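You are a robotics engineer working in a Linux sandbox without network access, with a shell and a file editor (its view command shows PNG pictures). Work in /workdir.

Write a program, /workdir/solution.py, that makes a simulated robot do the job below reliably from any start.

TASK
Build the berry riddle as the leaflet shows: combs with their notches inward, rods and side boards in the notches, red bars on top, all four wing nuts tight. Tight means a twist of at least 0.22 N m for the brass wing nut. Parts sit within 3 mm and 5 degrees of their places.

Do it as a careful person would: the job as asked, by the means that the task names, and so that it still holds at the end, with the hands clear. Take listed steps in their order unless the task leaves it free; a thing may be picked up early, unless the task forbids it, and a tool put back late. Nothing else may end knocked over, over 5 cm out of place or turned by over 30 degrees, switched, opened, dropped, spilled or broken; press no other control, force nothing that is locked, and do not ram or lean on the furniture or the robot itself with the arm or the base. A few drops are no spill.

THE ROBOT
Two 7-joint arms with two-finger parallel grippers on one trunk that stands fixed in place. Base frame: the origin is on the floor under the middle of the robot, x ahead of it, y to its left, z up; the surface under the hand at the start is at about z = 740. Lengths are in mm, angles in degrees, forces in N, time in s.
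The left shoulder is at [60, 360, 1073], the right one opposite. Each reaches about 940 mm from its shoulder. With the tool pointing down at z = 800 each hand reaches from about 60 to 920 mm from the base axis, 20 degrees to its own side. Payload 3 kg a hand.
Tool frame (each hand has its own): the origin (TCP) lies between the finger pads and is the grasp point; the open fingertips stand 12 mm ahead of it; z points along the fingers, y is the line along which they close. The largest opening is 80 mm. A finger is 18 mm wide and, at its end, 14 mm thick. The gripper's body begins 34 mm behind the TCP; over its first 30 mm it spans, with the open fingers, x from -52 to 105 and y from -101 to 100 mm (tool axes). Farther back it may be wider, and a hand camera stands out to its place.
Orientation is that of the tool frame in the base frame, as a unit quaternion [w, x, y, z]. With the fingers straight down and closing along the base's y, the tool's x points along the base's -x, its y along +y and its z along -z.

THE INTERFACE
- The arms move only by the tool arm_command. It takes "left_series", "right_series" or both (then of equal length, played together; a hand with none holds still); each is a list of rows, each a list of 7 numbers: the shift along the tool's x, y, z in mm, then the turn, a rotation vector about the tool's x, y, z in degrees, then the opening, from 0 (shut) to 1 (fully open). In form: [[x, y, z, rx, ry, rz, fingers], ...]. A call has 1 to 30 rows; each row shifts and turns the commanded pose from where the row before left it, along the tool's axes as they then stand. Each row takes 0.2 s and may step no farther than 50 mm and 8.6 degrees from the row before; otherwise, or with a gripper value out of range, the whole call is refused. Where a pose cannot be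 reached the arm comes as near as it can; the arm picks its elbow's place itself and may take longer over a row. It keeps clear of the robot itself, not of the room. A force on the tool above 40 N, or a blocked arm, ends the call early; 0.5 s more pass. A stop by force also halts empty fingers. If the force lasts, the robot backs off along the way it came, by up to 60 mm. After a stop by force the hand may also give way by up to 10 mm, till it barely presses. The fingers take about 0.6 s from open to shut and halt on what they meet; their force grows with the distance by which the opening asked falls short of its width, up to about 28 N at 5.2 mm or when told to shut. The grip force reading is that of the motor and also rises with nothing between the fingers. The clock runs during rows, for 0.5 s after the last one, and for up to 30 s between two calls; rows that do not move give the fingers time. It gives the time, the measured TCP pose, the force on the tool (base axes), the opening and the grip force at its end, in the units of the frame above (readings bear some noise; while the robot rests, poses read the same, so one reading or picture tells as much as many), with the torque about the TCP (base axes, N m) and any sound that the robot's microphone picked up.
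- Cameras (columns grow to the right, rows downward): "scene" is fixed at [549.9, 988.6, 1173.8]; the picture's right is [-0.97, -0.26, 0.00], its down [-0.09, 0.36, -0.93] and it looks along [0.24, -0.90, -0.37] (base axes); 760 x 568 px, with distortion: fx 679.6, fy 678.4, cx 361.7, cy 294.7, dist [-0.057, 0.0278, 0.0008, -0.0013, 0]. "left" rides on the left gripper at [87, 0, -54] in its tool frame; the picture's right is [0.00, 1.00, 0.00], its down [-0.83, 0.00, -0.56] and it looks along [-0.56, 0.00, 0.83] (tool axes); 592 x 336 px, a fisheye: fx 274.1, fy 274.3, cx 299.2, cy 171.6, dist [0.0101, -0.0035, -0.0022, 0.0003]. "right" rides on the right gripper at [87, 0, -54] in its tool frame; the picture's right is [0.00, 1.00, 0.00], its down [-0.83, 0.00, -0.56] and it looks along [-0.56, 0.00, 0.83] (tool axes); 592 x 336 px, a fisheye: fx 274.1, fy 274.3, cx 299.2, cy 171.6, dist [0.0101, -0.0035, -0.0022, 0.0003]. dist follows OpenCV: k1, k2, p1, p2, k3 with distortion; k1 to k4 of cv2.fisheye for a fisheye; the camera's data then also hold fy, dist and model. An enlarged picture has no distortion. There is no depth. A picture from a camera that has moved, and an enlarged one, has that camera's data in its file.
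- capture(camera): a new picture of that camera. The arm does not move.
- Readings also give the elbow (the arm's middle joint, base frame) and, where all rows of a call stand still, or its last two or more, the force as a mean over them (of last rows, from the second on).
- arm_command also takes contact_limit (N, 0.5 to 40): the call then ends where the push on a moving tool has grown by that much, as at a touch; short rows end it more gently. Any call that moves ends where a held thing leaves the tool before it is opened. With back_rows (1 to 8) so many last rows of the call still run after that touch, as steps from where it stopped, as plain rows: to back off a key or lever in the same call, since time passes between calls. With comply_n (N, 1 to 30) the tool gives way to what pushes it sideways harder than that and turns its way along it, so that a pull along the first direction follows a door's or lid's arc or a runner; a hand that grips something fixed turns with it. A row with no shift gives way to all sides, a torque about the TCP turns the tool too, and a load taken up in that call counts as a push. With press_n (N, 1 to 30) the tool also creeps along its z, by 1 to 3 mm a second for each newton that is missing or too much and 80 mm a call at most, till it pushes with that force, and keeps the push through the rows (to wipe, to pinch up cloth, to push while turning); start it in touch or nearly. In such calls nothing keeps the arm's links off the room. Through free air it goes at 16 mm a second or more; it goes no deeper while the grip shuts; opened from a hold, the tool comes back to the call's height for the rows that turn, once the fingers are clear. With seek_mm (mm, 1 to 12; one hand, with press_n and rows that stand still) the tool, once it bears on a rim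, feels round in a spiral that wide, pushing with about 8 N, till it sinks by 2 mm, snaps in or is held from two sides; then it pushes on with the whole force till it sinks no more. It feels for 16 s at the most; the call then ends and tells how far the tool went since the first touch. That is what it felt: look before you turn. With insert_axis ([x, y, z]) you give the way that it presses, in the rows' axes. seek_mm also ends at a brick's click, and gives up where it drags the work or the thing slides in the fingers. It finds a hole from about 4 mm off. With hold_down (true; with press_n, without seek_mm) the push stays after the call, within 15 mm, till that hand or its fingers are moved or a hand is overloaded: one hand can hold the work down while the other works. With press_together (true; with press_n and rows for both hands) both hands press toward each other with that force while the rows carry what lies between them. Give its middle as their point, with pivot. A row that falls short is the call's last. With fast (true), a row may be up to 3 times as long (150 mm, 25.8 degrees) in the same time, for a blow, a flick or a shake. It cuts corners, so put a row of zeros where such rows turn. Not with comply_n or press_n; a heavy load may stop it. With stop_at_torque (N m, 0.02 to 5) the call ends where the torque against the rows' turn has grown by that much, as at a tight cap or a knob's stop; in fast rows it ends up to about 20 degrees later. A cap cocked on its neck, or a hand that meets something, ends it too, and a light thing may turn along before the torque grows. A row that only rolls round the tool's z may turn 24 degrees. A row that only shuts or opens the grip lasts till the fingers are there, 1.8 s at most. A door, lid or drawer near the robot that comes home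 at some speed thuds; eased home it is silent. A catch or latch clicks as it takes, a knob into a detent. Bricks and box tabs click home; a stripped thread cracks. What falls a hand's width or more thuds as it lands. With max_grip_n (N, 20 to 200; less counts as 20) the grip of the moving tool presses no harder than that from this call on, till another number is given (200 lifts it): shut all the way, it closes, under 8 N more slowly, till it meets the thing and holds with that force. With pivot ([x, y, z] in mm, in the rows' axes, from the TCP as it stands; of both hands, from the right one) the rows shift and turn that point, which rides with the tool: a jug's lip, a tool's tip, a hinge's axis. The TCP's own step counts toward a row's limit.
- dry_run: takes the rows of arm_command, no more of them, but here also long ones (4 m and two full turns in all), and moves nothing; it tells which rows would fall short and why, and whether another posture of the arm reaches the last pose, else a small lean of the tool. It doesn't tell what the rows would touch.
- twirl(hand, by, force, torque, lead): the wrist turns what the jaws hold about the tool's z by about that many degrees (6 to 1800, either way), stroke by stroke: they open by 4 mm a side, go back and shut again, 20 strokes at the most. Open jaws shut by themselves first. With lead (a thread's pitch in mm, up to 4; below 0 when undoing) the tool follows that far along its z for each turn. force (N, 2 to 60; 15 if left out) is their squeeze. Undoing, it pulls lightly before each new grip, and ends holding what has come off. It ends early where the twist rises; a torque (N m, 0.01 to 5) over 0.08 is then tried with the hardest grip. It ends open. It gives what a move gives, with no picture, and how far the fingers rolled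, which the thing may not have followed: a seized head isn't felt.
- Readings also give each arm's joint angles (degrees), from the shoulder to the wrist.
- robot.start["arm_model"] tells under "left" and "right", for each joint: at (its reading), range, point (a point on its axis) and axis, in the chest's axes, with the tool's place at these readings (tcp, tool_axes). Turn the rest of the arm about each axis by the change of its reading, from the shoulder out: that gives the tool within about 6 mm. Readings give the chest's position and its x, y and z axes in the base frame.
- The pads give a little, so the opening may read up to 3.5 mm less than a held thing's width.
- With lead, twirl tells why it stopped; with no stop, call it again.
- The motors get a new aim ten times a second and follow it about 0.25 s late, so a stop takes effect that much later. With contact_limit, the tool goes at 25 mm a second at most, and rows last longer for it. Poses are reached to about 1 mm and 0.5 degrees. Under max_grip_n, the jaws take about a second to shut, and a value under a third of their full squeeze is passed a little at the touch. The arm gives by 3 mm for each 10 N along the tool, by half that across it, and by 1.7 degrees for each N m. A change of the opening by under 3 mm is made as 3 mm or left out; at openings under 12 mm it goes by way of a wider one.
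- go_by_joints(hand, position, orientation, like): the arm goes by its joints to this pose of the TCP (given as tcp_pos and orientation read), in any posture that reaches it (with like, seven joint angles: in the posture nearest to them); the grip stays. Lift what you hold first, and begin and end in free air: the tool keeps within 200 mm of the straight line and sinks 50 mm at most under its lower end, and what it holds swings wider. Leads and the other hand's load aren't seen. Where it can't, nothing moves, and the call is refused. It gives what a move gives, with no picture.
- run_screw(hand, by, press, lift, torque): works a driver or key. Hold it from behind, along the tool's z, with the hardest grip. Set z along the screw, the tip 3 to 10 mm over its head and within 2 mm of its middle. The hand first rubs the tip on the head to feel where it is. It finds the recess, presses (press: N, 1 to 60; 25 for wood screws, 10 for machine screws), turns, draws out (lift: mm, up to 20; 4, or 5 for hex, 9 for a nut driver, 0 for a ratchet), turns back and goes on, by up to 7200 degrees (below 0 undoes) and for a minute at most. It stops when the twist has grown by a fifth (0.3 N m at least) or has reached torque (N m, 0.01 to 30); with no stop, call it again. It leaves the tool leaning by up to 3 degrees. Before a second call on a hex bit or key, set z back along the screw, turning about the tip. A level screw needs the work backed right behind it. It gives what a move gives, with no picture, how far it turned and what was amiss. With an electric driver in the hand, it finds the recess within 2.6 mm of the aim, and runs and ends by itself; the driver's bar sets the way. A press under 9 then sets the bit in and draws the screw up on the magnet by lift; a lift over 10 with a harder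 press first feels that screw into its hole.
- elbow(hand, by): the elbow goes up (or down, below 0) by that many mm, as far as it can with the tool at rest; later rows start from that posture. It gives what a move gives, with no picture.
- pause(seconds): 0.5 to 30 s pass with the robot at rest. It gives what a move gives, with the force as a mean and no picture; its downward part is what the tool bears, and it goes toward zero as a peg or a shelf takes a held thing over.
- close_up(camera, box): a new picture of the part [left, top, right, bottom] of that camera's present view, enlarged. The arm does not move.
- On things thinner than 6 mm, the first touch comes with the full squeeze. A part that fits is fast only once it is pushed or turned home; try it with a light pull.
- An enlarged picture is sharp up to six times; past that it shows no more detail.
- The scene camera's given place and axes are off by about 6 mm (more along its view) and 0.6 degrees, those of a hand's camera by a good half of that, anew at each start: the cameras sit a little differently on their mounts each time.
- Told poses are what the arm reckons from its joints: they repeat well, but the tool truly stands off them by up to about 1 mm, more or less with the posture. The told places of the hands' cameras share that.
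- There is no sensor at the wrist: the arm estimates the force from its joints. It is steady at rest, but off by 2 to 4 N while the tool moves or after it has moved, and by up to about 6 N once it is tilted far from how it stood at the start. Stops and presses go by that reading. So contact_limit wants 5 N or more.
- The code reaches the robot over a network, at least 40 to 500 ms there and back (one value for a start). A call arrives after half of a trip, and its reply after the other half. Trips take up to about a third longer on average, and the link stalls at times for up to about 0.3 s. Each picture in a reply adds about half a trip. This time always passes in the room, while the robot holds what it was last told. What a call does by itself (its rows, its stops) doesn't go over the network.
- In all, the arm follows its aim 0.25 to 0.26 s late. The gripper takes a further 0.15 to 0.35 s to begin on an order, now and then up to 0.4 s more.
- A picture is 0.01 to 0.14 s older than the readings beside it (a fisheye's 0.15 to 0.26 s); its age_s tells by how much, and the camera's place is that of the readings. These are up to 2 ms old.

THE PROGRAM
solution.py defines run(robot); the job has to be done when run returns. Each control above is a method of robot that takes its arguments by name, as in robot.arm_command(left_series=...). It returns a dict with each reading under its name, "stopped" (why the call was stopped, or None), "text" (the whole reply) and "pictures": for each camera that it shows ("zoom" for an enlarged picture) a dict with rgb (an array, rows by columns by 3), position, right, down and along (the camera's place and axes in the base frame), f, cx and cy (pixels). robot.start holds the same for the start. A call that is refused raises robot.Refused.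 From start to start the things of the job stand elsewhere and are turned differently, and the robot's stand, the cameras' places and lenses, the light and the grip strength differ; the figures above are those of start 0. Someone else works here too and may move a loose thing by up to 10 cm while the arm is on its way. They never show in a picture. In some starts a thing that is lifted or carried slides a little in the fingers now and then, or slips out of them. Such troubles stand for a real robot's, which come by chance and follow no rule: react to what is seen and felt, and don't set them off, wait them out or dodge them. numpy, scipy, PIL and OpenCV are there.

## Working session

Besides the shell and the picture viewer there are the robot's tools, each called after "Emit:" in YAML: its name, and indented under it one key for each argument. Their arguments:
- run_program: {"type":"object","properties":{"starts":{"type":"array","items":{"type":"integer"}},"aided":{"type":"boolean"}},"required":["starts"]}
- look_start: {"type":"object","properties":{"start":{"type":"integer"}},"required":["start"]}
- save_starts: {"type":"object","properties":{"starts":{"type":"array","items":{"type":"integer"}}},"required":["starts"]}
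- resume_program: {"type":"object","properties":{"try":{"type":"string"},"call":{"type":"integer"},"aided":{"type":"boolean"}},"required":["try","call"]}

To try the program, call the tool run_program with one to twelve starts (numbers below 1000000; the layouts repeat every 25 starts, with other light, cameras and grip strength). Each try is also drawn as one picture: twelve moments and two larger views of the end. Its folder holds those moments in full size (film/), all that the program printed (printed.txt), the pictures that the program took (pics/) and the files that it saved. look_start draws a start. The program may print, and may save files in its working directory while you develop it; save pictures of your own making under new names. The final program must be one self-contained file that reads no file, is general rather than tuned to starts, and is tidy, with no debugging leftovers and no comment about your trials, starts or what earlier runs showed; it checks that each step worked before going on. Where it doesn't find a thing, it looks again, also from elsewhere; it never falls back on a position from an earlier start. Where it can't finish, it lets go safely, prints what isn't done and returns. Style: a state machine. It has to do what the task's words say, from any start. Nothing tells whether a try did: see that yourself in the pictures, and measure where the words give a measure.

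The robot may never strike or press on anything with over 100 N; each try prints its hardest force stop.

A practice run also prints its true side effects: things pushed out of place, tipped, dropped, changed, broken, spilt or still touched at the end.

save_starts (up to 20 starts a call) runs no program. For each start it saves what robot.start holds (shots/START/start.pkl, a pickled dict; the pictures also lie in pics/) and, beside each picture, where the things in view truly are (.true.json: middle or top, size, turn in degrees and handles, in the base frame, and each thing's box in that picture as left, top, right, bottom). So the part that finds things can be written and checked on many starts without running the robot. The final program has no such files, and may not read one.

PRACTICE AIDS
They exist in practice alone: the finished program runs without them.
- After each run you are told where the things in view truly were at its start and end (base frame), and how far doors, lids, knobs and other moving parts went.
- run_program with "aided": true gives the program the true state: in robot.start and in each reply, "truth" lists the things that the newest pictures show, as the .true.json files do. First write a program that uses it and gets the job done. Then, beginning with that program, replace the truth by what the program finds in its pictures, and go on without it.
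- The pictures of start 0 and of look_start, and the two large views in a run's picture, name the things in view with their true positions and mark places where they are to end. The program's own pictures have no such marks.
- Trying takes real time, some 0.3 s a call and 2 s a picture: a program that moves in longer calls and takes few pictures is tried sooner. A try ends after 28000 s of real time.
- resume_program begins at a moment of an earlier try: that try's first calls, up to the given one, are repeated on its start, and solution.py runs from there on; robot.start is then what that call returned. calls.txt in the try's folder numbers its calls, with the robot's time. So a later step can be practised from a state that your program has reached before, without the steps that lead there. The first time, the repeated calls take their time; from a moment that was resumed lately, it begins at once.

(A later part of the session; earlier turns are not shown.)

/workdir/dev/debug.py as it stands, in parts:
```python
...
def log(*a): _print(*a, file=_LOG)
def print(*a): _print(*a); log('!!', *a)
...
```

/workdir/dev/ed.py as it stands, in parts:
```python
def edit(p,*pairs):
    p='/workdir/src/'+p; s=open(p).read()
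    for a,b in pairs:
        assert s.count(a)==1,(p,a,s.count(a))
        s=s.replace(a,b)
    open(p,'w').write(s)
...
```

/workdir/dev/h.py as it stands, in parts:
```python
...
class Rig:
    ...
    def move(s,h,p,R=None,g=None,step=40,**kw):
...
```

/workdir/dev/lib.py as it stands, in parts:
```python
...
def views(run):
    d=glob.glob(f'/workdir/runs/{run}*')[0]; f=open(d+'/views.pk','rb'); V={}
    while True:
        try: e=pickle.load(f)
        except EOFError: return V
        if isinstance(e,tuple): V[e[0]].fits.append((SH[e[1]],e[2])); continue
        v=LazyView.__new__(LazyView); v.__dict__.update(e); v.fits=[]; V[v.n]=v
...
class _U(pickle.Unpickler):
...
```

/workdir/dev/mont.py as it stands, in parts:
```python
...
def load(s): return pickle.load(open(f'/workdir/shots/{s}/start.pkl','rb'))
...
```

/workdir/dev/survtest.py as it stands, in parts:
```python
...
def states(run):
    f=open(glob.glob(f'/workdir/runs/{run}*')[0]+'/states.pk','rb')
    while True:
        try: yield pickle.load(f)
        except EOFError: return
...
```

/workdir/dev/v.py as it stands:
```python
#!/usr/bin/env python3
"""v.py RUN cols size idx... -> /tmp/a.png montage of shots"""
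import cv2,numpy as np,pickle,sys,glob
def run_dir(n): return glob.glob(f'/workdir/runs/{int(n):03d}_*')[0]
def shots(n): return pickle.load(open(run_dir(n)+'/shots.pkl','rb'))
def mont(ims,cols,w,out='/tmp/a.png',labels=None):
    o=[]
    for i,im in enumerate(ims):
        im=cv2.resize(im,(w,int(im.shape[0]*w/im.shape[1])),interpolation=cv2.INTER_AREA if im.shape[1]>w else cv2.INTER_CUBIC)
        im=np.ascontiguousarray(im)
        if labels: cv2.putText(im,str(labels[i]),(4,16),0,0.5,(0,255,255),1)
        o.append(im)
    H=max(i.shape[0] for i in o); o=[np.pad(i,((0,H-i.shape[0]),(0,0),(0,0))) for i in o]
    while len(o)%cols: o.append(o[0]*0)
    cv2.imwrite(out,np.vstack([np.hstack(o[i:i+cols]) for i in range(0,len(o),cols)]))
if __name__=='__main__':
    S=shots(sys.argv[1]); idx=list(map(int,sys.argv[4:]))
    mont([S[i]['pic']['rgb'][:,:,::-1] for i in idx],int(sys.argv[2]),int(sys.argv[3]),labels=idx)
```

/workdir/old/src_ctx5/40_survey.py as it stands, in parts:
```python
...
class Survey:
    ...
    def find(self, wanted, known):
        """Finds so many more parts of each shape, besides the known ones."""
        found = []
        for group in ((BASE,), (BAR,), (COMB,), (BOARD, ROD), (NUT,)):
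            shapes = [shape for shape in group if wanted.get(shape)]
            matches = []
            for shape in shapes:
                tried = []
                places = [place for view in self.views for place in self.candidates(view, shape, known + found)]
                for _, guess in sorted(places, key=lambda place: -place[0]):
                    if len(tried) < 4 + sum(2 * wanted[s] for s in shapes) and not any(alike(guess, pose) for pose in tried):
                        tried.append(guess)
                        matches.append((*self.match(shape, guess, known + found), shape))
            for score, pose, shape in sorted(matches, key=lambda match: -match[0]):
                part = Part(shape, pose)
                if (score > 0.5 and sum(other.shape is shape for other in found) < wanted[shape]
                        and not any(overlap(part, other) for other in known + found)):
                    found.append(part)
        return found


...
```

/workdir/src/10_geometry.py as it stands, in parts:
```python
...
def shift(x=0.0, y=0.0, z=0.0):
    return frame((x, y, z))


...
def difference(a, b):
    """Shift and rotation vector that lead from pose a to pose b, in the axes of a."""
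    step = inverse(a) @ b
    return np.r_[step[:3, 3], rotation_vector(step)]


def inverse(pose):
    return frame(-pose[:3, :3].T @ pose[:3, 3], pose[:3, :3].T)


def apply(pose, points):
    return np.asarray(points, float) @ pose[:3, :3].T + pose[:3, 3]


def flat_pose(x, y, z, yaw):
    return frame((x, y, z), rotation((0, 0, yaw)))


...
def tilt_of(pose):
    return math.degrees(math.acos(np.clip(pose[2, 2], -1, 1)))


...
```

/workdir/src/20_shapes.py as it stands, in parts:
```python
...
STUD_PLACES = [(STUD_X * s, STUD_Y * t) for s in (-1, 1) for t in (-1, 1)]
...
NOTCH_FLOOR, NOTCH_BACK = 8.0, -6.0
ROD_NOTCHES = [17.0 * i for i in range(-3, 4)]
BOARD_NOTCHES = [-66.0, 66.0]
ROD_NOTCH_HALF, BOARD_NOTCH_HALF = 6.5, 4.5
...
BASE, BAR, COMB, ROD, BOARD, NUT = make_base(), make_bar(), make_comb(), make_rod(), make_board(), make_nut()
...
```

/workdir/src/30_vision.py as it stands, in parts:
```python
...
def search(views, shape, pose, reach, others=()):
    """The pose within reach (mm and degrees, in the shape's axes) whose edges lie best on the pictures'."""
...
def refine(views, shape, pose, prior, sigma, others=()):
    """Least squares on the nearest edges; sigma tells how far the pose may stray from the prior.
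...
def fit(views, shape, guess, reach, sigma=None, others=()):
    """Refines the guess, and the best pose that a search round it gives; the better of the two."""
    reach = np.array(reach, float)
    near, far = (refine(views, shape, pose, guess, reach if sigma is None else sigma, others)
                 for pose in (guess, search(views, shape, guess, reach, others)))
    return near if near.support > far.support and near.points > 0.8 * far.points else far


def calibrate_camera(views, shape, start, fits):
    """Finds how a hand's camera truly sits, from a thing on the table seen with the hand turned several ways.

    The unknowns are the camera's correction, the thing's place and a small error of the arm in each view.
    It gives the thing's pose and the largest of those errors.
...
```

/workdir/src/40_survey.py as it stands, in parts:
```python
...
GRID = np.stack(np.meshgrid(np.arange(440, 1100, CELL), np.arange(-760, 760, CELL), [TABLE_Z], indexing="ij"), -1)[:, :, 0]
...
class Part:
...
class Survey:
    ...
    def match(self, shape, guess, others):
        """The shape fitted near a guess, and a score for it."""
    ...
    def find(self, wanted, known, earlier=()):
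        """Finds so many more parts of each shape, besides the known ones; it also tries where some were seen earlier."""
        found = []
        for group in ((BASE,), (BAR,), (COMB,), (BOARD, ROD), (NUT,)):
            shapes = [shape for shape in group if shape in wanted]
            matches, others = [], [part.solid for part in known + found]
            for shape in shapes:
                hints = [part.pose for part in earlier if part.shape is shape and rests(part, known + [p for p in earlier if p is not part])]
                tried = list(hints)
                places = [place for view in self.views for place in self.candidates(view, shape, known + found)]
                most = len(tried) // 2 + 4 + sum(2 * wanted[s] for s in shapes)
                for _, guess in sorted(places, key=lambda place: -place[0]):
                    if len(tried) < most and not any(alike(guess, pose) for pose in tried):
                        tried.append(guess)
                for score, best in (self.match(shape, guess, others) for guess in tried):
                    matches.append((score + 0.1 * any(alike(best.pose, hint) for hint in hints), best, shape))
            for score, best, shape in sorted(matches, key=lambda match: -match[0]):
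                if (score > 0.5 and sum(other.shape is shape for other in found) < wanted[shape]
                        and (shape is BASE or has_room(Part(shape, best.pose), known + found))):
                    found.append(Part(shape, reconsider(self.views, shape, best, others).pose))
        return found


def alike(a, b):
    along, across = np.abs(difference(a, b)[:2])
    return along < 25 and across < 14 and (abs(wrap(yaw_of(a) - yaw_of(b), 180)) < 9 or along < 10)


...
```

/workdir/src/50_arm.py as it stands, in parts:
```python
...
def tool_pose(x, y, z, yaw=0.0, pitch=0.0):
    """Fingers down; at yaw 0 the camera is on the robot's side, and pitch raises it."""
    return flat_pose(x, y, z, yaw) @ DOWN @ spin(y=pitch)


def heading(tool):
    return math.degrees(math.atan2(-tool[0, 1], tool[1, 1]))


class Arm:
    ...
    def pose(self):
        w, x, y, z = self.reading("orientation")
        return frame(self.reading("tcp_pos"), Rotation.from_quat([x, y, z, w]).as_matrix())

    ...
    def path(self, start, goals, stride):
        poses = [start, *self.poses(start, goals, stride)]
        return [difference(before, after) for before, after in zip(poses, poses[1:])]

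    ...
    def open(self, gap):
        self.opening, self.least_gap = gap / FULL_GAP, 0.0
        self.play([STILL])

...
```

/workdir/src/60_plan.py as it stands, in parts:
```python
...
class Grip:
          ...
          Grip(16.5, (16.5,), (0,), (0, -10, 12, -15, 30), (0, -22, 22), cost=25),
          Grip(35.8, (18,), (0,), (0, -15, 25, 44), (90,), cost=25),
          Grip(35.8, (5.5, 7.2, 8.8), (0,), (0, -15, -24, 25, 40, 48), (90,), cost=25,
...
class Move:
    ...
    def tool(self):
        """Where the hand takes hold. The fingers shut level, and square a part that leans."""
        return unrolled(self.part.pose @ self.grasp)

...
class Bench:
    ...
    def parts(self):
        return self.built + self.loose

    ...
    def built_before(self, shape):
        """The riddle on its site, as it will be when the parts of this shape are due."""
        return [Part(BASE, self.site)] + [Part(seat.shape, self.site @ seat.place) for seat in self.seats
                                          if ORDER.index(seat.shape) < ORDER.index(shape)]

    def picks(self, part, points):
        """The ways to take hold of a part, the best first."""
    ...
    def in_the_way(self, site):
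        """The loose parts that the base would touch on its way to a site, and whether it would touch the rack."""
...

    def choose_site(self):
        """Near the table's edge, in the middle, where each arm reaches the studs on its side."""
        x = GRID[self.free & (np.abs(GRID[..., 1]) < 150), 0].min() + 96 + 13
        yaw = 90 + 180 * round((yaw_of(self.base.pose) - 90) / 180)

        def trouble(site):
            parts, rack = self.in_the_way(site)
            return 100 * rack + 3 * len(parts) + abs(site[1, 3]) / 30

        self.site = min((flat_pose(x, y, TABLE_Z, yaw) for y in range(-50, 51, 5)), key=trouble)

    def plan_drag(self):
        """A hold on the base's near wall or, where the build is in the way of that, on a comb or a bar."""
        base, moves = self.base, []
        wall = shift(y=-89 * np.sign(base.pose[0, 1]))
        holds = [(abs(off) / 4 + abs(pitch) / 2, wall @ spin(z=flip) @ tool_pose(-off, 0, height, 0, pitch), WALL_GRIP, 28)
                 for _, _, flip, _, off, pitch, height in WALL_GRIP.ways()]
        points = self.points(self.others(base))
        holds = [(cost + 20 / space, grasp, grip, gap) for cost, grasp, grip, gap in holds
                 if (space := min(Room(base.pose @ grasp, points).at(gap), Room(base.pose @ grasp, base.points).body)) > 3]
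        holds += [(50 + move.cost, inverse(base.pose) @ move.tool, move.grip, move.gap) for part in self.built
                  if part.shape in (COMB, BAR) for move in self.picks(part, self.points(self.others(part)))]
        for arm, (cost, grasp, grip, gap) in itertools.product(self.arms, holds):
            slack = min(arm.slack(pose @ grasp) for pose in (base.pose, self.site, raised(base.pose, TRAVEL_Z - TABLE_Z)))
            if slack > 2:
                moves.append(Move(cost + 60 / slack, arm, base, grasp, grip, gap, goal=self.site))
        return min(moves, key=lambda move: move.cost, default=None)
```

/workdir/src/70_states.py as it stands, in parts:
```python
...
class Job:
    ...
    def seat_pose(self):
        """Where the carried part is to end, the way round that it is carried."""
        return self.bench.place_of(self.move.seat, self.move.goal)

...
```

```bash
cd /workdir && cat > dev/attempts.py <<'E'
import sys,glob,re,collections
for d in sorted(sum((glob.glob(f'/workdir/runs/{a}*') for a in sys.argv[1:]),[])):
    try: L=open(d+'/log.txt').read().split('\n')
    except FileNotFoundError: continue
    out=[];n=0;cur=None
    for l in L:
        m=re.match(r'PICK c\d+ t\d+ r\d+ (\w+) (\w+)',l)
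        if m:
            if n: out.append(f'{cur}X{n}')
            cur=m[1][0]+':'+m[2];n=0
        if l.startswith('ENTER'): n+=1
        if l.startswith('SEAT'):
            if n>1: out.append(f'{cur}{n}')
            n=0
    print(d.split('/')[-1],' '.join(out))
E
python3 dev/attempts.py 024 025 026 029 031 032; awk '/^PICK c422/,/^TIGHTEN c455/' runs/032_start67/log.txt | cut -c1-150
```

```text
024_start4 
024_start5 l:nut2
025_start10 
025_start11 r:nut2
025_start6 r:nut3 l:nut2
025_start7 r:board2
025_start8 r:nut7 l:nut4
025_start9 r:nut2 r:nut3 r:nut3
026_start15 
026_start19 
026_start23 r:bar2
026_start27 
026_start31 
026_start35 
026_start39 r:bar2
026_start43 
029_start50 r:comb2 l:boardX7 r:bar5 r:nutX7 r:nutX7 r:nutX7 r:nutX7 r:nutX7 r:nutX7 r:nutX7 r:nutX7 r:nutX7 r:nutX7 r:nutX7 r:nutX7 r:nutX7 r:nutX7 r:nutX7 r:nutX7
029_start51 
029_start52 
029_start53 l:rod7 l:rodX7 r:bar2 r:nut3 r:nut2 r:nut3
029_start54 l:nut2
029_start55 
031_start56 r:board2 r:bar3
031_start57 
031_start58 r:bar4 r:bar2
031_start59 
031_start60 r:board2
031_start61 r:nut3 r:nut2
032_start57 
032_start59 r:nut2 l:nut4
032_start62 r:combX6 r:combX6 r:combX7 r:combX6 r:combX1 r:combX1
032_start63 r:nut3 l:nut2
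032_start64 
032_start65 
032_start66 r:comb4 l:nut3
032_start67 r:nut3 r:nut3
032_start68 r:board2 r:nut3
032_start70 r:bar3
PICK c422 t750 r732 right nut at [ 722.59 -342.97  740.     19.33    0.  ] to [598.78 112.74 818.05  60.2    0.  ] grasp [ 0.   0.  13.6] gap 28.50000
    fit v138 nut s0.93 n91 [ 0.26 -0.09 -0.31  0.01 -0.16  0.33]
    refine v138 nut s0.93 n91 [-0.16 -0.   -0.    0.   -0.    0.  ]
    fit v139 nut s0.87 n121 [ 0.18  0.24 -0.28  0.23 -0.13  0.16]
    refine v139 nut s0.87 n119 [-0.25 -0.05 -0.    0.   -0.    0.04]
    align [ 0.25 -0.15 -0.65  0.09  0.13  0.17] -> [ 0.25 -0.15 -0.65  0.09  0.13  0.17] 0
    sink 45.1 [ 0.1  -0.18 -0.66  0.1   0.15  0.2 ] F [1.5 0.7 1.3]
    shut 16.5 -> 15.8
    fit v140 nut s0.80 n87 [ 0.21 -0.15  0.07  0.12  0.24 -0.26]
APPROACH c432 t768 r740
    fit v141 riddle s0.94 n771 [-0.18  0.38  0.27  0.33  0.11 -0.08]
    refine v141 riddle s0.93 n766 [ 0.09 -0.32  0.01  0.   -0.    0.04]
AIM c434 t771 r744
    fit v142 nut s0.85 n93 [-0.94 -0.03  0.64 -0.05 -0.09  1.34]
    fit v142 stud s0.95 n42 [ 1.01 -0.35  0.    0.    0.    0.  ]
    align [-0.7   0.03 -0.1   0.08 -0.03 -0.  ] -> [-0.7   0.03 -0.1   0.08 -0.03 -0.  ] 0
ENTER c437 t777 r747
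    stop c438 stopped in row 5 (right hand): the force on the tool changed by as much as was asked; the commanded pose now lies on the row's line, as 
    sink 8.0 [-0.52  0.06 -5.04  0.05 -0.02  0.02] F [ 0.4 -3.1  1.8]
    fit v143 nut s0.75 n82 [-0.19 -0.01  0.09 -0.25  0.77 -0.03]
APPROACH c440 t781 r751
    fit v144 riddle s0.93 n756 [-0.74  0.64  0.57  0.21  0.02 -0.01]
    refine v144 riddle s0.91 n748 [-0.01 -0.3   0.03  0.   -0.    0.03]
AIM c442 t783 r753
    fit v145 nut s0.86 n96 [-0.01  0.03  0.02  0.08 -0.08  0.07]
    fit v145 stud s0.98 n46 [ 1.04 -0.05  0.   -0.    0.   -0.  ]
    align [-0.22 -0.09 -0.08 -0.16  0.01  0.13] -> [-0.22 -0.09 -0.08 -0.16  0.01  0.13] 0
ENTER c445 t789 r756
    stop c446 stopped in row 5 (right hand): the force on the tool changed by as much as was asked; the commanded pose now lies on the row's line, as 
    sink 8.0 [-0.17  0.11 -4.86 -0.13  0.06  0.16] F [-0.7 -2.3  0.3]
    fit v146 nut s0.76 n86 [ 0.43  0.04 -0.35  0.24  0.94 -1.36]
AIM c448 t793 r759
    fit v147 nut s0.74 n83 [ 0.15 -0.07 -0.1  -0.34 -0.01  0.13]
    fit v147 stud s0.93 n43 [-0.05 -0.19  0.    0.   -0.   -0.  ]
    align [-0.89 -0.28  0.06 -0.19  0.05  0.03] -> [ 0.29  0.19 -0.27 -0.19  0.05  0.03] 1
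ENTER c452 t798 r763
    sink 8.0 [-0.97  0.05  0.27 -0.11 -0.08  0.07] F [-0.1  1.4  0.7]
    fit v148 nut s0.66 n74 [-0.17 -0.04  0.2   0.03  0.2   0.92]
    fit v148 nut s0.36 n41 [-0.66 -0.04 -2.8   0.69  0.62  1.01]
    fit v148 nut s0.32 n38 [ 0.69 -0.04  3.87 -0.06 -2.76 -0.58]
    fit v148 nut s0.15 n21 [ 0.09 -0.05  0.27 -0.6  -0.51 -0.53]
    fit v148 nut s0.71 n79 [-0.68  0.04  0.53  0.74 -0.   -0.35]
SEAT c454 t800 r765
TIGHTEN c455 t802 r766
```

```bash
cd /workdir && cat dev/debug.py | head -120; cat > /tmp/t2.py <<'E'
from lib import *
V=views('032_start67'); v=V[142]
print([k for k in v.__dict__ if k not in('png',)])
for t in v.truth:
    if 'nut' in t['name'] or 'base' in t['name']: print(t)
E
./py /tmp/t2.py
```

```text
# ================================================================ dev hooks
import pickle as _pk, os as _os, time as _time, traceback as _tb
RESUME = None
np.set_printoptions(precision=2, suppress=True, linewidth=220)
_LOG = open('log.txt', 'w', buffering=1); _G = dict(calls=0, views=0, t=0.0)
_print = print
def log(*a): _print(*a, file=_LOG)
def print(*a): _print(*a); log('!!', *a)
def _p(T): return np.r_[T[:3, 3], yaw_of(T), tilt_of(T)] if T is not None else None
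class _Proxy:
    def __init__(self, r): self._r = r; self.start = r.start; self.Refused = r.Refused
    def __getattr__(self, n):
        def f(**k):
            _G['calls'] += 1; r = getattr(self._r, n)(**k); _G['t'] = r.get('time', _G['t'])
            if r.get('stopped'): log('    stop c%d' % _G['calls'], r['stopped'][:200])
            if 'ound' in r.get('text', '') and n != 'close_up':
                log('    snd c%d' % _G['calls'], [l for l in r['text'].split('\n') if 'ound' in l])
            if 'truth' in r: _G['truth'] = r['truth']
            return r
        return f
_SH = {s.name: s for s in (BASE, BAR, COMB, ROD, BOARD, NUT, STUD)}
class _P(_pk.Pickler):
    def persistent_id(self, o):
        if isinstance(o, Shape): return ('shape', o.name)
        if isinstance(o, _Proxy): return ('robot', 0)
        if o is _G['robot'].Refused: return ('refused', 0)
        if isinstance(o, type) and o.__name__ in globals() and globals()[o.__name__] is o: return ('cls', o.__name__)
    def reducer_override(self, o):
        if type(o).__name__ in globals() and globals()[type(o).__name__] is type(o) and not isinstance(o, enum.Enum) and type(o).__name__ != 'Rotation':
            return (object.__new__, (type(o),), o.__dict__)
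        return NotImplemented
class _U(_pk.Unpickler):
    def persistent_load(self, i): return _SH[i[1]] if i[0] == 'shape' else _G['robot'] if i[0] == 'robot' else _G['robot'].Refused if i[0] == 'refused' else globals()[i[1]]
_look = Arm.look
def _look2(self, *a, **k):
    v = _look(self, *a, **k); _G['views'] += 1; v.n = _G['views']; j = _G['job']
    d = {k: x for k, x in v.__dict__.items() if k not in ('lab', 'rgb')}; d['png'] = cv2.imencode('.jpg', v.rgb, [1, 97, cv2.IMWRITE_JPEG_SAMPLING_FACTOR, cv2.IMWRITE_JPEG_SAMPLING_FACTOR_444])[1]
    d['parts'] = [(p.shape.name, p.pose) for p in j.bench.parts if p]; d['held'] = j.held; d['state'] = _G['state']
    d['part'] = j.move and j.move.part.shape.name; d['truth'] = _G.get('truth'); d['call'] = _G['calls']
    _pk.dump(d, _G['vf']); _G['vf'].flush(); return v
Arm.look = _look2
def _wrap(name):
    f = globals()[name]
    def g(views, shape, pose, *a, **k):
        _G['d'] = _G.get('d', 0) + 1
        try: r = f(views, shape, pose, *a, **k)
        finally: _G['d'] -= 1
        if not _G['d'] and not _G.get('quiet'): log('    %s v%d %s s%.2f n%d' % (name, views[0].n, shape.name, r.support, r.points), difference(pose, r.pose))
        if not _G['d'] and not _G.get('quiet'): _pk.dump((views[0].n, shape.name, r.pose), _G['vf'])
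        return r
    globals()[name] = g
_wrap('fit'); _wrap('refine')
_find = Survey.find
def _find2(self, *a):
    _G['quiet'] = 1; r = _find(self, *a); _G['quiet'] = 0
    log('    found', len(r), '; '.join('%s %.0f %.0f %.0f y%.0f t%.0f' % (p.shape.name, *_p(p.pose)) for p in sorted(r, key=lambda p: not p.astray))); return r
Survey.find = _find2
_align = Arm.align
def _align2(self, goal, *a):
    c = _G['calls']; e = difference(goal, self.pose); _align(self, goal, *a); log('    align', e, '->', difference(goal, self.pose), _G['calls'] - c)
Arm.align = _align2
_sink = Arm.sink
def _sink2(self, by, *a, **k):
    g = raised(self.aim, -by); r = _sink(self, by, *a, **k); log('    sink %.1f' % by, difference(g, self.pose), 'F', self.force); return r
Arm.sink = _sink2
_shut = Arm.shut
def _shut2(self, g):
    r = _shut(self, g)
    if _G['state'] != 'TIGHTEN' or not r: log('    shut %.1f -> %.1f' % (g, self.gap))
    return r
Arm.shut = _shut2
_turn = Job.turn_nut
def _turn2(self, *a, **k):
    r = _turn(self, *a, **k); m = self.arm; log('    turn', a[1], _p(m.pose)[:3], 'h%.0f' % heading(m.pose), 'F', m.force, 'T', m.twist, 'gap', m.gap, r, 't%.0f' % _G['t']); return r
Job.turn_nut = _turn2
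_open = Arm.open
def _open2(self, g):
    t = self.twist; _open(self, g)
    if _G['state'] == 'TIGHTEN' and g: log('    opened: twist', t, '->', self.twist)
Arm.open = _open2
def run(robot):
    _G['robot'] = _Proxy(robot); _G['vf'] = open('views.pk', 'wb'); sf = open('states.pk', 'wb'); t0 = _time.time()
    if RESUME:
        f = open(RESUME[0] + '/states.pk', 'rb'); _G['calls'] = RESUME[1]
        while True:
            c, name, blob = _pk.load(f)
            if c == RESUME[1] and (len(RESUME) < 3 or name == RESUME[2]): break
        import io, zlib; job = _U(io.BytesIO(zlib.decompress(blob))).load(); state = State[name]
        if 'patch_job' in globals(): patch_job(job)
    else: job, state = Job(_G['robot']), State.CALIBRATE
    _G['job'] = job
    while state:
        import io, zlib; b = io.BytesIO(); _P(b).dump(job); _pk.dump((_G['calls'], state.name, zlib.compress(b.getvalue(), 1)), sf); sf.flush()
        m = job.move; _G['state'] = state.name
        log('%s c%d t%.0f r%.0f' % (state.name, _G['calls'], _G['t'], _time.time() - t0), *(['%s %s at' % (m.arm.name, m.part.shape.name), _p(m.part.pose), 'to', _p(m.goal), 'grasp', inverse(m.grasp)[:3, 3], 'gap', m.gap, 'short', m.short, 'roll', m.roll] if state.name in ('PICK', 'DRAW_BASE') else []))
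        try: state = job.step(state)
        except Exception: log(_tb.format_exc()); raise
    log('END c%d t%.0f r%.0f' % (_G['calls'], _G['t'], _time.time() - t0), job.arms[0].corrections and {k: difference(np.eye(4), v) for k, v in job.arms[0].corrections.items()})
def _quiet(cls, name):
    f = getattr(cls, name) if cls else globals()[name]
    def g(*a):
        q = _G.get('quiet'); _G['quiet'] = 1; t = _time.time(); r = f(*a); _G['quiet'] = q
        if cls: log('    search v%d %s %.0fs' % (a[0].views[0].n, a[0].shape.name, _time.time() - t), [(_p(p.pose), round(roll_of(p.pose))) for p in r])
        elif not q and r is not a[2]: log('    reconsider v%d s%.2f -> s%.2f' % (a[0][0].n, a[2].support, r.support), _p(r.pose))
        return r
    setattr(cls, name, g) if cls else globals().update({name: g})
_quiet(Search, 'find'); _quiet(None, 'reconsider')
_unwind = Arm.unwind
def _unwind2(self):
    q = self.reading('joint angles'); t = _G['t']; _unwind(self); log('    unwind', self.name, q, '->', self.reading('joint angles'), difference(self.home, self.pose), 't%.0f' % (_G['t'] - t))
Arm.unwind = _unwind2
['told', 'corrections', 'hand', 'screens', 'f', 'centre', 'size', 'tool', 'n', 'parts', 'held', 'state', 'part', 'truth', 'call', 'fits']
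{'name': 'riddle base', 'centre': [681.0, -4.0, 785.0], 'size': [260.0, 192.0, 90.0], 'yaw': -90.0, 'tilt': 0, 'foot_top_z': [740.0, 830.0]}
{'name': 'brass wing nut', 'centre': [666.0, -208.0, 750.0], 'size': [36.0, 16.0, 20.0], 'yaw': -13.0, 'tilt': 0, 'foot_top_z': [740.0, 760.0]}
{'name': 'brass wing nut', 'centre': [598.0, 113.0, 854.0], 'size': [36.0, 16.0, 20.0], 'yaw': 60.0, 'tilt': 0, 'foot_top_z': [844.0, 864.0]}
```

```bash
cd /workdir && cat > dev/nutstat.py <<'E'
from lib import *
from lib import _U
import io,zlib
for d in sorted(sum((glob.glob(f'/workdir/runs/{a}*') for a in sys.argv[1:]),[])):
    f=open(d+'/states.pk','rb'); S=[]
    while True:
        try: S.append(pickle.load(f))
        except EOFError: break
    T={}
    f=open(d+'/views.pk','rb')
    while True:
        try: e=pickle.load(f)
        except EOFError: break
        if isinstance(e,dict) and e['state']=='AIM' and e['part']=='nut': T[e['call']]=(e.get('truth'),e['tool'],e['held'])
    for i,(c,n,b) in enumerate(S):
        if n!='ENTER': continue
        try: j=_U(io.BytesIO(zlib.decompress(b))).load()
        except Exception as e: continue
        if j.move.part.shape is not NUT: continue
        ok=S[i+1][1]=='SEAT'; a=j.arm; h=j.held; plan=inverse(j.move.grasp)
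        seat=j.seat_pose(); lev=tool_pose(*a.pose[:3,3],heading(a.pose))
        nut=a.pose@h; miss=(nut[:3,3]-seat[:3,3])@lev[:3,:3]
        dpl=(a.pose[:3,:3]@(h[:3,3]-plan[:3,3]))@lev[:3,:3]
        tr=''
        k=max(k for k in T if k<=c); truth,tool,h0=T[k]
        if truth:
            est=apply(tool@h,[0,0,10.])
            for t in truth:
                if 'nut' in t['name'] and np.linalg.norm(np.array(t['centre'])-est)<6: tr+=' nut_err '+str((est-np.array(t['centre']))@lev[:3,:3])
            for t in truth:
                if 'base' in t['name']:
                    B=flat_pose(*t['centre'][:2],740,t['yaw']); P=min((apply(B,[x,y,78]) for x,y in STUD_PLACES),key=lambda p:np.linalg.norm(p-seat[:3,3]))
                    tr+=' base_err '+str(((j.bench.base.pose[:3,3]-B[:3,3])@lev[:3,:3])[:2])
        print(d[-10:].replace('_start','_'),a.name[0],c,'OK ' if ok else 'BAD',j.attempts,'miss',miss[:2],'held-plan',dpl,'tilt %.1f'%tilt_of(nut),'lean %.0f'%math.degrees(math.acos(-a.pose[2,2])),'gap',a.gap,tr)
E
./py dev/nutstat.py 031_start57 031_start58 031_start60 031_start61 032 | cut -c1-190
```

```text
31_58 r 759 OK  0 miss [0.48 0.46] held-plan [ 0.28 -0.1  -0.96] tilt 0.2 lean 1 gap 15.4  nut_err [ 0.43 -0.21 -0.14] base_err [-0.28  0.53]
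31_58 r 869 OK  0 miss [-0.17  0.  ] held-plan [-1.13 -0.07 -1.04] tilt 0.1 lean 1 gap 15.4  base_err [-0.88 -0.36]
31_58 r 953 OK  0 miss [ 0.28 -0.41] held-plan [-0.42 -0.21 -1.11] tilt 0.3 lean 1 gap 15.0  base_err [ 0.39 -0.73]
31_58 l 1040 OK  0 miss [ 0.74 -0.37] held-plan [-0.75 -0.12  2.26] tilt 0.0 lean 14 gap 14.1  nut_err [-0.47  0.32 -0.09] base_err [-0.71 -0.53]
31_60 r 844 OK  0 miss [0.13 0.11] held-plan [-0.09 -0.04 -0.07] tilt 0.1 lean 1 gap 15.6  base_err [0.08 1.15]
31_60 r 915 OK  0 miss [ 0.1  -0.02] held-plan [ 0.03  0.03 -0.16] tilt 0.3 lean 0 gap 15.6  nut_err [-0.38  0.42 -0.14] base_err [-0.1   0.39]
31_60 r 987 OK  0 miss [-0.64 -0.15] held-plan [0.77 0.04 0.1 ] tilt 0.1 lean 0 gap 15.6  base_err [0.23 0.15]
31_60 l 1083 OK  0 miss [-0.03  0.45] held-plan [-0.23 -0.32  0.17] tilt 0.2 lean 10 gap 14.7  nut_err [-0.2  -0.91 -0.52] base_err [-1.29 -1.59]
31_61 r 493 BAD 0 miss [-0.23 -0.1 ] held-plan [ 0.91  0.16 -0.68] tilt 0.4 lean 1 gap 15.6  base_err [-0.93 -1.31]
31_61 r 503 BAD 1 miss [-0.14 -0.41] held-plan [ 0.9   0.08 -0.65] tilt 0.6 lean 1 gap 15.6  base_err [-1.   -1.32]
31_61 r 509 OK  2 miss [ 0.83 -0.28] held-plan [ 0.85  0.03 -0.61] tilt 0.1 lean 1 gap 15.6  base_err [-1.12 -1.37]
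31_61 l 695 OK  0 miss [ 0.23 -0.1 ] held-plan [ 1.53 -0.   -0.62] tilt 0.3 lean 10 gap 15.6  base_err [-1.76 -1.47]
31_61 r 771 BAD 0 miss [-0.04 -0.12] held-plan [ 1.57  0.1  -0.13] tilt 0.4 lean 10 gap 14.8  nut_err [-0.23 -0.07  0.5 ] base_err [-1.55 -1.85]
31_61 r 779 OK  1 miss [ 0.13 -0.06] held-plan [ 1.59  0.14 -0.14] tilt 0.1 lean 10 gap 14.8  nut_err [-0.66 -0.22  0.14] base_err [-1.45 -1.62]
32_57 r 436 OK  0 miss [ 0.12 -0.31] held-plan [ 0.08 -0.17  0.62] tilt 0.2 lean 1 gap 15.4  base_err [0.4  0.24]
32_57 r 502 OK  0 miss [ 0.48 -0.13] held-plan [ 0.04 -0.17  0.83] tilt 0.2 lean 0 gap 15.4  nut_err [-0.84 -0.19  0.59] base_err [-1.15 -0.14]
32_57 r 569 OK  0 miss [ 0.27 -0.36] held-plan [-1.06 -0.25  0.65] tilt 0.1 lean 1 gap 15.4  base_err [0.4 0.3]
32_57 l 699 OK  0 miss [-0.24  0.07] held-plan [-1.01 -0.16  0.53] tilt 0.4 lean 0 gap 15.4  nut_err [-0.76 -0.6  -0.05] base_err [-0.62 -0.73]
32_59 r 437 BAD 0 miss [-0.05  0.4 ] held-plan [ 0.17 -0.   -1.48] tilt 0.2 lean 0 gap 15.6  base_err [-0.41 -0.16]
32_59 r 445 OK  1 miss [ 0.28 -0.52] held-plan [ 0.51 -0.03 -1.61] tilt 0.3 lean 2 gap 15.6  base_err [-0.26  0.09]
32_59 r 519 OK  0 miss [-0.28 -0.13] held-plan [-0.34  0.05 -1.09] tilt 0.3 lean 1 gap 15.6  base_err [-0.13  0.11]
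32_59 r 596 OK  0 miss [ 0.26 -0.25] held-plan [ 0.31 -0.16 -1.13] tilt 0.1 lean 1 gap 15.6  nut_err [ 0.98 -0.08 -0.25] base_err [0.44 0.17]
32_59 l 690 BAD 0 miss [-0.33  0.11] held-plan [-1.27 -0.07  1.69] tilt 0.2 lean 11 gap 14.6  nut_err [-0.61  1.17  2.06] base_err [1.79 1.35]
32_59 l 698 BAD 1 miss [0.02 0.06] held-plan [-1.28 -0.09  1.71] tilt 0.2 lean 10 gap 14.6  nut_err [-0.46  0.74  1.02] base_err [1.53 1.52]
32_59 l 704 BAD 2 miss [1.21 0.29] held-plan [-1.34 -0.08  1.74] tilt 0.2 lean 10 gap 14.6  nut_err [-0.21  1.89  1.49] base_err [2.04 1.53]
32_59 l 710 OK  3 miss [-1.48  0.12] held-plan [-1.36 -0.07  1.75] tilt 0.2 lean 10 gap 14.6  nut_err [-0.62  0.72  1.35] base_err [1.62 1.55]
32_62 r 995 OK  0 miss [ 0.05 -0.52] held-plan [ 1.04 -0.29 -0.63] tilt 0.1 lean 1 gap 15.5  base_err [0.83 0.17]
32_62 r 1071 OK  0 miss [-0.13 -0.18] held-plan [-0.07 -0.29 -0.02] tilt 0.2 lean 0 gap 15.5  base_err [-0.5  -0.74]
32_62 r 1142 OK  0 miss [ 0.23 -0.11] held-plan [-0.69 -0.35 -0.03] tilt 0.2 lean 12 gap 14.5  nut_err [-0.04 -0.76  0.3 ] base_err [ 0.21 -1.84]
32_62 l 1249 OK  0 miss [0.36 0.03] held-plan [-1.21 -0.17  1.43] tilt 0.5 lean 0 gap 14.5  nut_err [ 0.69 -0.86  0.05] base_err [ 0.04 -0.89]
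32_63 r 477 OK  0 miss [ 0.37 -0.1 ] held-plan [-0.29 -0.28 -0.72] tilt 0.4 lean 1 gap 15.6  base_err [-1.98 -0.83]
32_63 r 545 OK  0 miss [ 0.13 -0.35] held-plan [ 0.67 -0.27  0.  ] tilt 0.3 lean 10 gap 15.6  base_err [-1.04 -0.02]
32_63 r 657 BAD 0 miss [ 0.29 -0.27] held-plan [ 0.39 -0.24 -0.25] tilt 0.3 lean 15 gap 14.7  nut_err [-1.56  0.57  0.16] base_err [-0.07  2.33]
32_63 r 665 BAD 1 miss [-0.47 -0.1 ] held-plan [ 0.5  -0.17 -0.28] tilt 0.2 lean 15 gap 14.7  nut_err [-1.46  0.38  0.1 ] base_err [-2.68  1.51]
32_63 r 671 OK  2 miss [1.52 0.29] held-plan [ 0.03 -0.23 -0.13] tilt 0.3 lean 15 gap 14.7  nut_err [-1.67  0.05 -0.76] base_err [-2.86  1.44]
32_63 l 757 BAD 0 miss [0.03 0.28] held-plan [ 0.38  0.16 -0.65] tilt 0.2 lean 14 gap 14.7  nut_err [-0.8  -0.09 -0.99] base_err [-1.8   0.82]
32_63 l 765 OK  1 miss [ 0.1  -0.17] held-plan [ 0.44  0.09 -0.65] tilt 0.3 lean 14 gap 14.7  nut_err [-0.97  0.7  -0.16] base_err [-1.28  0.17]
32_64 r 443 OK  0 miss [-0.59  0.18] held-plan [ 0.23 -0.14 -1.15] tilt 0.1 lean 1 gap 15.5  base_err [-1.07  0.95]
32_64 r 524 OK  0 miss [-0.28 -0.13] held-plan [-0.27 -0.08 -1.12] tilt 0.3 lean 1 gap 15.5  base_err [-0.56 -0.12]
32_64 r 600 OK  0 miss [0.5  0.13] held-plan [-0.35 -0.03 -0.27] tilt 0.3 lean 1 gap 15.5  nut_err [-0.46 -0.58 -0.1 ] base_err [ 0.98 -0.27]
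32_64 l 689 OK  0 miss [0.   0.49] held-plan [ 0.42  0.14 -0.33] tilt 0.4 lean 11 gap 14.6  nut_err [-2.26  0.07 -0.23] base_err [-2.66  0.21]
32_65 r 452 OK  0 miss [ 0.49 -0.37] held-plan [0.3  0.06 0.11] tilt 0.2 lean 0 gap 15.6  base_err [-0.4   0.39]
32_65 r 524 OK  0 miss [ 0.76 -0.22] held-plan [ 0.11 -0.09 -1.3 ] tilt 0.0 lean 1 gap 15.6  base_err [0.73 0.88]
32_65 r 594 OK  0 miss [-0.55 -0.36] held-plan [-0.21 -0.07 -0.6 ] tilt 0.1 lean 1 gap 15.6  nut_err [-0.16  0.3   0.18] base_err [0.54 0.76]
32_66 r 471 OK  0 miss [-0.14  0.3 ] held-plan [-0.11 -0.02 -1.5 ] tilt 0.2 lean 1 gap 15.6  base_err [-0.22  0.69]
32_66 r 548 OK  0 miss [ 0.46 -0.16] held-plan [ 1.31 -0.13 -0.87] tilt 0.1 lean 1 gap 15.6  base_err [0.64 0.03]
32_66 r 630 OK  0 miss [0.15 0.03] held-plan [ 0.4  -0.12 -0.24] tilt 0.2 lean 0 gap 14.6  nut_err [-0.19 -0.43  0.02] base_err [-0.74  0.31]
32_66 l 729 BAD 0 miss [ 0.29 -0.43] held-plan [ 0.75  0.42 -0.55] tilt 0.5 lean 14 gap 14.6  nut_err [-0.56 -0.03 -0.92] base_err [-1.58 -1.01]
32_66 l 737 BAD 1 miss [-0.23 -0.09] held-plan [ 0.31  0.44 -0.34] tilt 0.2 lean 14 gap 14.6  nut_err [-0.77 -0.48 -0.05] base_err [-1.55 -0.95]
32_66 l 743 OK  2 miss [ 0.4  -0.16] held-plan [ 0.04  0.43 -0.24] tilt 0.1 lean 14 gap 14.6  nut_err [-1.18 -0.21 -0.83] base_err [-1.45 -0.91]
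32_67 r 437 BAD 0 miss [-0.7   0.01] held-plan [ 0.55 -0.17 -0.71] tilt 0.1 lean 0 gap 15.8  nut_err [ 0.54 -1.13 -0.19] base_err [-0.72 -1.29]
32_67 r 445 BAD 1 miss [-0.21 -0.05] held-plan [ 0.75 -0.16 -0.81] tilt 0.2 lean 1 gap 15.8  nut_err [ 0.03 -0.29 -0.29] base_err [-0.82 -0.89]
32_67 r 452 OK  2 miss [1.31 0.24] held-plan [ 0.19 -0.18 -0.35] tilt 0.2 lean 2 gap 15.6  nut_err [ 0.27 -0.55 -0.45] base_err [-0.86 -1.1 ]
32_67 r 525 BAD 0 miss [-0.59 -0.52] held-plan [ 0.67 -0.21 -0.32] tilt 0.2 lean 0 gap 15.8  base_err [ 0.1  -0.24]
32_67 r 533 BAD 1 miss [-0.66  0.05] held-plan [ 1.09 -0.21 -0.52] tilt 0.2 lean 1 gap 15.8  base_err [0.32 0.03]
32_67 r 539 OK  2 miss [ 0.59 -0.17] held-plan [ 1.37 -0.11 -0.52] tilt 0.2 lean 4 gap 15.6  base_err [-0.18 -0.03]
32_67 r 644 OK  0 miss [0.41 0.22] held-plan [-0.06 -0.13 -0.42] tilt 0.3 lean 0 gap 15.8  base_err [-0.01 -0.78]
32_67 l 865 OK  0 miss [-0.13  0.14] held-plan [-0.57 -0.2  -0.2 ] tilt 0.2 lean 10 gap 14.6  nut_err [-0.48 -0.38 -0.33] base_err [-1.78 -1.42]
32_68 r 466 OK  0 miss [ 0.51 -0.31] held-plan [ 1.62 -0.04  0.28] tilt 0.4 lean 0 gap 15.5  base_err [-1.63 -0.16]
32_68 r 536 BAD 0 miss [-0.32 -0.4 ] held-plan [-0.43 -0.15  0.37] tilt 0.1 lean 1 gap 15.5  base_err [-1.59  0.18]
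32_68 r 544 BAD 1 miss [-0.43  0.05] held-plan [-0.56 -0.09  0.45] tilt 0.2 lean 0 gap 15.5  base_err [-1.83  0.21]
32_68 r 550 OK  2 miss [0.71 0.26] held-plan [-0.23 -0.19  0.28] tilt 0.2 lean 1 gap 15.5  base_err [-1.69  0.14]
32_68 r 620 OK  0 miss [ 0.1  -0.29] held-plan [-0.63 -0.13 -0.08] tilt 0.2 lean 1 gap 15.5  nut_err [-1.68  0.44  0.04] base_err [-0.56  0.63]
32_68 l 721 OK  0 miss [-0.19  0.16] held-plan [-0.15  0.04  0.22] tilt 0.2 lean 10 gap 15.5  nut_err [-1.79 -0.25 -0.46] base_err [-0.99  0.53]
32_70 r 476 OK  0 miss [-0.47  0.01] held-plan [-0.25 -0.09 -1.72] tilt 0.6 lean 1 gap 15.6  base_err [-0.37 -0.99]
32_70 r 551 OK  0 miss [ 0.02 -0.02] held-plan [ 0.82 -0.04 -1.72] tilt 0.1 lean 1 gap 15.6  base_err [1.16 0.81]
32_70 r 618 OK  0 miss [-0.34  0.24] held-plan [-0.38 -0.03 -0.61] tilt 0.2 lean 11 gap 15.6  nut_err [ 0.38 -0.34 -0.61] base_err [-1.16  1.59]
32_70 l 729 OK  0 miss [-0.04 -0.1 ] held-plan [ 0.29 -0.2   0.22] tilt 0.1 lean 15 gap 14.4  nut_err [-0.56 -0.95 -0.21] base_err [ 0.1  -2.51]
```

```bash
cd /workdir
python3 - <<'E'
import sys; sys.path.insert(0,'dev')
from ed import *
edit('20_shapes.py',
('''ROD_NOTCHES = [17.0 * i for i in range(-3, 4)]
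''','''ROD_SPACING = 17.0
ROD_NOTCHES = [ROD_SPACING * i for i in range(-3, 4)]
'''))
edit('30_vision.py',
('''    reach = np.array(reach, float)
    near, far = (refine(views, shape, pose, guess, reach if sigma is None else sigma, others)
                 for pose in (guess, search(views, shape, guess, reach, others)))
    return near if near.support > far.support and near.points > 0.8 * far.points else far
''','''    reach = np.array(reach, float)
    sigma = reach if sigma is None else sigma
    near, far = (refine(views, shape, pose, guess, sigma, others) for pose in (guess, search(views, shape, guess, reach, others)))
    best = near if near.support > far.support and near.points > 0.8 * far.points else far
    if shape is COMB and 0.35 < best.support < 0.85:   # it fits fairly well one notch off
        for pose in [best.pose @ shift(step) for step in (-ROD_SPACING, ROD_SPACING)]:
            other = refine(views, shape, pose, pose, sigma, others)
            best = other if other.support > best.support + 0.08 else best
    return best
'''))
edit('40_survey.py',
('''                tried = list(hints)
''','''                tried = []
'''),
('''                most = len(tried) // 2 + 4 + sum(2 * wanted[s] for s in shapes)
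                for _, guess in sorted(places, key=lambda place: -place[0]):
                    if len(tried) < most and not any(alike(guess, pose) for pose in tried):
                        tried.append(guess)
                for score, best in (self.match(shape, guess, others) for guess in tried):
''','''                for _, guess in sorted(places, key=lambda place: -place[0]):
                    if len(tried) < 4 + sum(2 * wanted[s] for s in shapes) and not any(alike(guess, pose) for pose in tried):
                        tried.append(guess)
                tried = hints + [guess for guess in tried if not any(alike(guess, hint, 9) for hint in hints)]
                for score, best in (self.match(shape, guess, others) for guess in tried):
'''),
('''def alike(a, b):
    along, across = np.abs(difference(a, b)[:2])
    return along < 25 and''','''def alike(a, b, length=25):
    along, across = np.abs(difference(a, b)[:2])
    return along < length and'''))
edit('60_plan.py',
('Grip(35.8, (18,), (0,), (0, -15, 25, 44), (90,), cost=25)','Grip(35.8, (18,), (0,), (0, -15, 25, 44), (90, 77, 103), cost=25)'),
('''    def plan_drag(self):
''','''    def cramped_nuts(self):
        """The nuts that would be hard to get at once the riddle stands on its site."""
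        points = self.points(self.built_before(NUT) + [Part(NUT, self.site @ seat.place) for seat in self.seats[-4:]])
        return [part for part in self.loose if part.shape is NUT and len(self.picks(part, points)) < 20]

    def site_away_from(self, parts):
        """A site to which the riddle can be drawn so that the hand gets at one of these parts."""
        for x, y in sorted(itertools.product((0, 30), range(-75, 76, 25)), key=lambda step: math.hypot(*step)):
            site = shift(x, y) @ self.base.pose
            blockers, rack = self.in_the_way(site)
            if math.hypot(x, y) > 25 and abs(site[1, 3]) < 90 and site[0, 3] < self.site_x() + 35 and not blockers and not rack:
                riddle = [Part(part.shape, shift(x, y) @ part.pose) for part in self.built]
                for part in parts:
                    if len(self.picks(part, self.points(riddle + [other for other in self.loose if other is not part]))) > 3:
                        return site
        return None

    def plan_drag(self):
'''),
('''    def choose_site(self):
        """Near the table's edge, in the middle, where each arm reaches the studs on its side."""
        x = GRID[self.free & (np.abs(GRID[..., 1]) < 150), 0].min() + 96 + 13
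        yaw = 90''','''    def site_x(self):
        return GRID[self.free & (np.abs(GRID[..., 1]) < 150), 0].min() + 96 + 13

    def choose_site(self):
        """Near the table's edge, in the middle, where each arm reaches the studs on its side."""
        x, yaw = self.site_x(), 90'''))
E
grep -n "yaw = 90\|x, yaw" src/60_plan.py; cat dev/plansim.py; cat dev/chaos.py
```

```text
403:        x, yaw = self.site_x(), 90 + 180 * round((yaw_of(self.base.pose) - 90) / 180)
from lib import *
import json,time,types
def setup(s):
    st=pickle.load(open(f'shots/{s}/start.pkl','rb')); rb=types.SimpleNamespace(start=st)
    cor={'left':np.eye(4),'right':np.eye(4)}; arms=[Arm(rb,n,dict(st),cor) for n in cor]
    seen={}
    for f in glob.glob(f'shots/{s}/pics/*.true.json'):
        d=json.load(open(f)); d=d['things'] if isinstance(d,dict) else d
        for t in d: seen[(t['name'],*t['centre'])]=t
    P=[Part(*p) for p in true_parts(seen.values())]
    B=Bench(arms); B.base=[p for p in P if p.shape is BASE][0]; B.loose=[p for p in P if p.shape is not BASE]
    x,y=GRID[...,0],GRID[...,1]; rails=((abs(x-700)<8)|(abs(x-840)<8))&(y>160)&(y<450)
    B.free=(x>560)&(x<960)&(abs(y)<640)&~rails; B.fixed=GRID[rails]+16*Z
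    return B
def desc(m): return '%s:%s o%.0f p%.0f g%.0f c%.0f'%(m.part.shape.name,m.arm.name[0],(inverse(m.grasp)[0,3]),np.degrees(np.arcsin(m.grasp[2,0])),m.gap-m.grip.width,m.cost)
def sim(s):
    B=setup(s); t=time.time(); out=[f'{s} n{len(B.loose)}']; B.choose_site(); out.append('y%.0f'%B.site[1,3])
    for _ in range(9):
        blk,rack=B.in_the_way(B.site)
        blk+=[p for p in B.loose if p.shape is NUT and p not in blk and not B.picks(p,B.points(B.built_before(NUT)))]
        if not blk: break
        for p in sorted(blk,key=lambda p:p.shape is not NUT):
            m=B.plan_park(p,B.seats_by_need(p)[0],B.base_sweep(B.site))
            if m: break
        if not m: out.append('NOPARK '+str([p.shape.name for p in blk])); break
        p.pose=m.goal; out.append('park %s %s (%.0f,%.0f,%.0f)'%(p.shape.name,m.arm.name[0],*m.goal[:2,3],yaw_of(m.goal)))
    m=B.plan_drag(); out.append('drag c%.0f'%m.cost if m else 'NODRAG'); B.set_base(B.site)
    for _ in range(25):
        seats=B.next_seats()
        if not seats: break
        have=[p for p in B.loose if p.shape is seats[0].shape]
        if not have: seats[0].part=Part(seats[0].shape,B.base.pose@seats[0].place); continue
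        m=B.plan_build(seats[:1] if seats[0].shape is ROD else seats)
        if m:
            m.seat.part=m.part; m.part.pose=m.goal; B.loose.remove(m.part)
            if m.cost-3*m.short>30: out.append(desc(m))
            continue
        for p in have:
            m=B.plan_park(p,seats[0])
            if m: break
        if not m: out.append('STUCK '+seats[0].shape.name); break
        p.pose=m.goal; out.append('relay %s %s (%.0f,%.0f,%.0f)'%(p.shape.name,m.arm.name[0],*m.goal[:2,3],yaw_of(m.goal)))
    return '; '.join(out)+' t%.0f'%(time.time()-t)
if __name__=='__main__':
    for s in (map(int,sys.argv[1:]) if sys.argv[1:] else range(25)): print(sim(s).replace('park ','').replace('board','bd'),flush=True)
# dev only: lets go of the carried part at a random moment of the lift or the carry
CHAOS = dict(comb=0.25, rod=0.15, board=0.2, bar=0.4, nut=0.45); CHAOS_MAX = 6
_play = Arm.play; _pick = Job.pick
def _pick2(self):
    _G.setdefault('rng', np.random.default_rng(int(abs(self.bench.base.pose[0, 3]) * 1000 + _time.time()) % 2 ** 31)); r = _G['rng']; _G['drop'] = None
    if not self.move.part.astray and _G.get('drops', 0) < CHAOS_MAX and r.random() < CHAOS[self.move.part.shape.name]: _G['drop'] = int(r.integers(4, 16) if r.random() < 0.6 else r.integers(16, 30))
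    return _pick(self)
Job.pick = _pick2
def _play2(self, steps, **k):
    if _G.get('drop') is not None and self.least_gap and _G['state'] in ('PICK', 'APPROACH', 'PARK', 'AIM') and not k:
        n = _G['drop']
        if n >= len(steps) - 1: _G['drop'] = max(0, n - len(steps))
        else:
            _G['drop'] = None; _G['drops'] = _G.get('drops', 0) + 1; self.least_gap = 0.0
            _play(self, steps[:max(0, n - 3)]); self.opening = (self.gap + 8) / 80
            _play(self, steps[max(0, n - 3):n + 1]); self.opening = 0; _play(self, [STILL]); log('    CHAOS', _G['job'].move.part.shape.name, _p(self.pose))
            raise Setback(f"the part has slipped out of the {self.name} hand")
    return _play(self, steps, **k)
Arm.play = _play2
```

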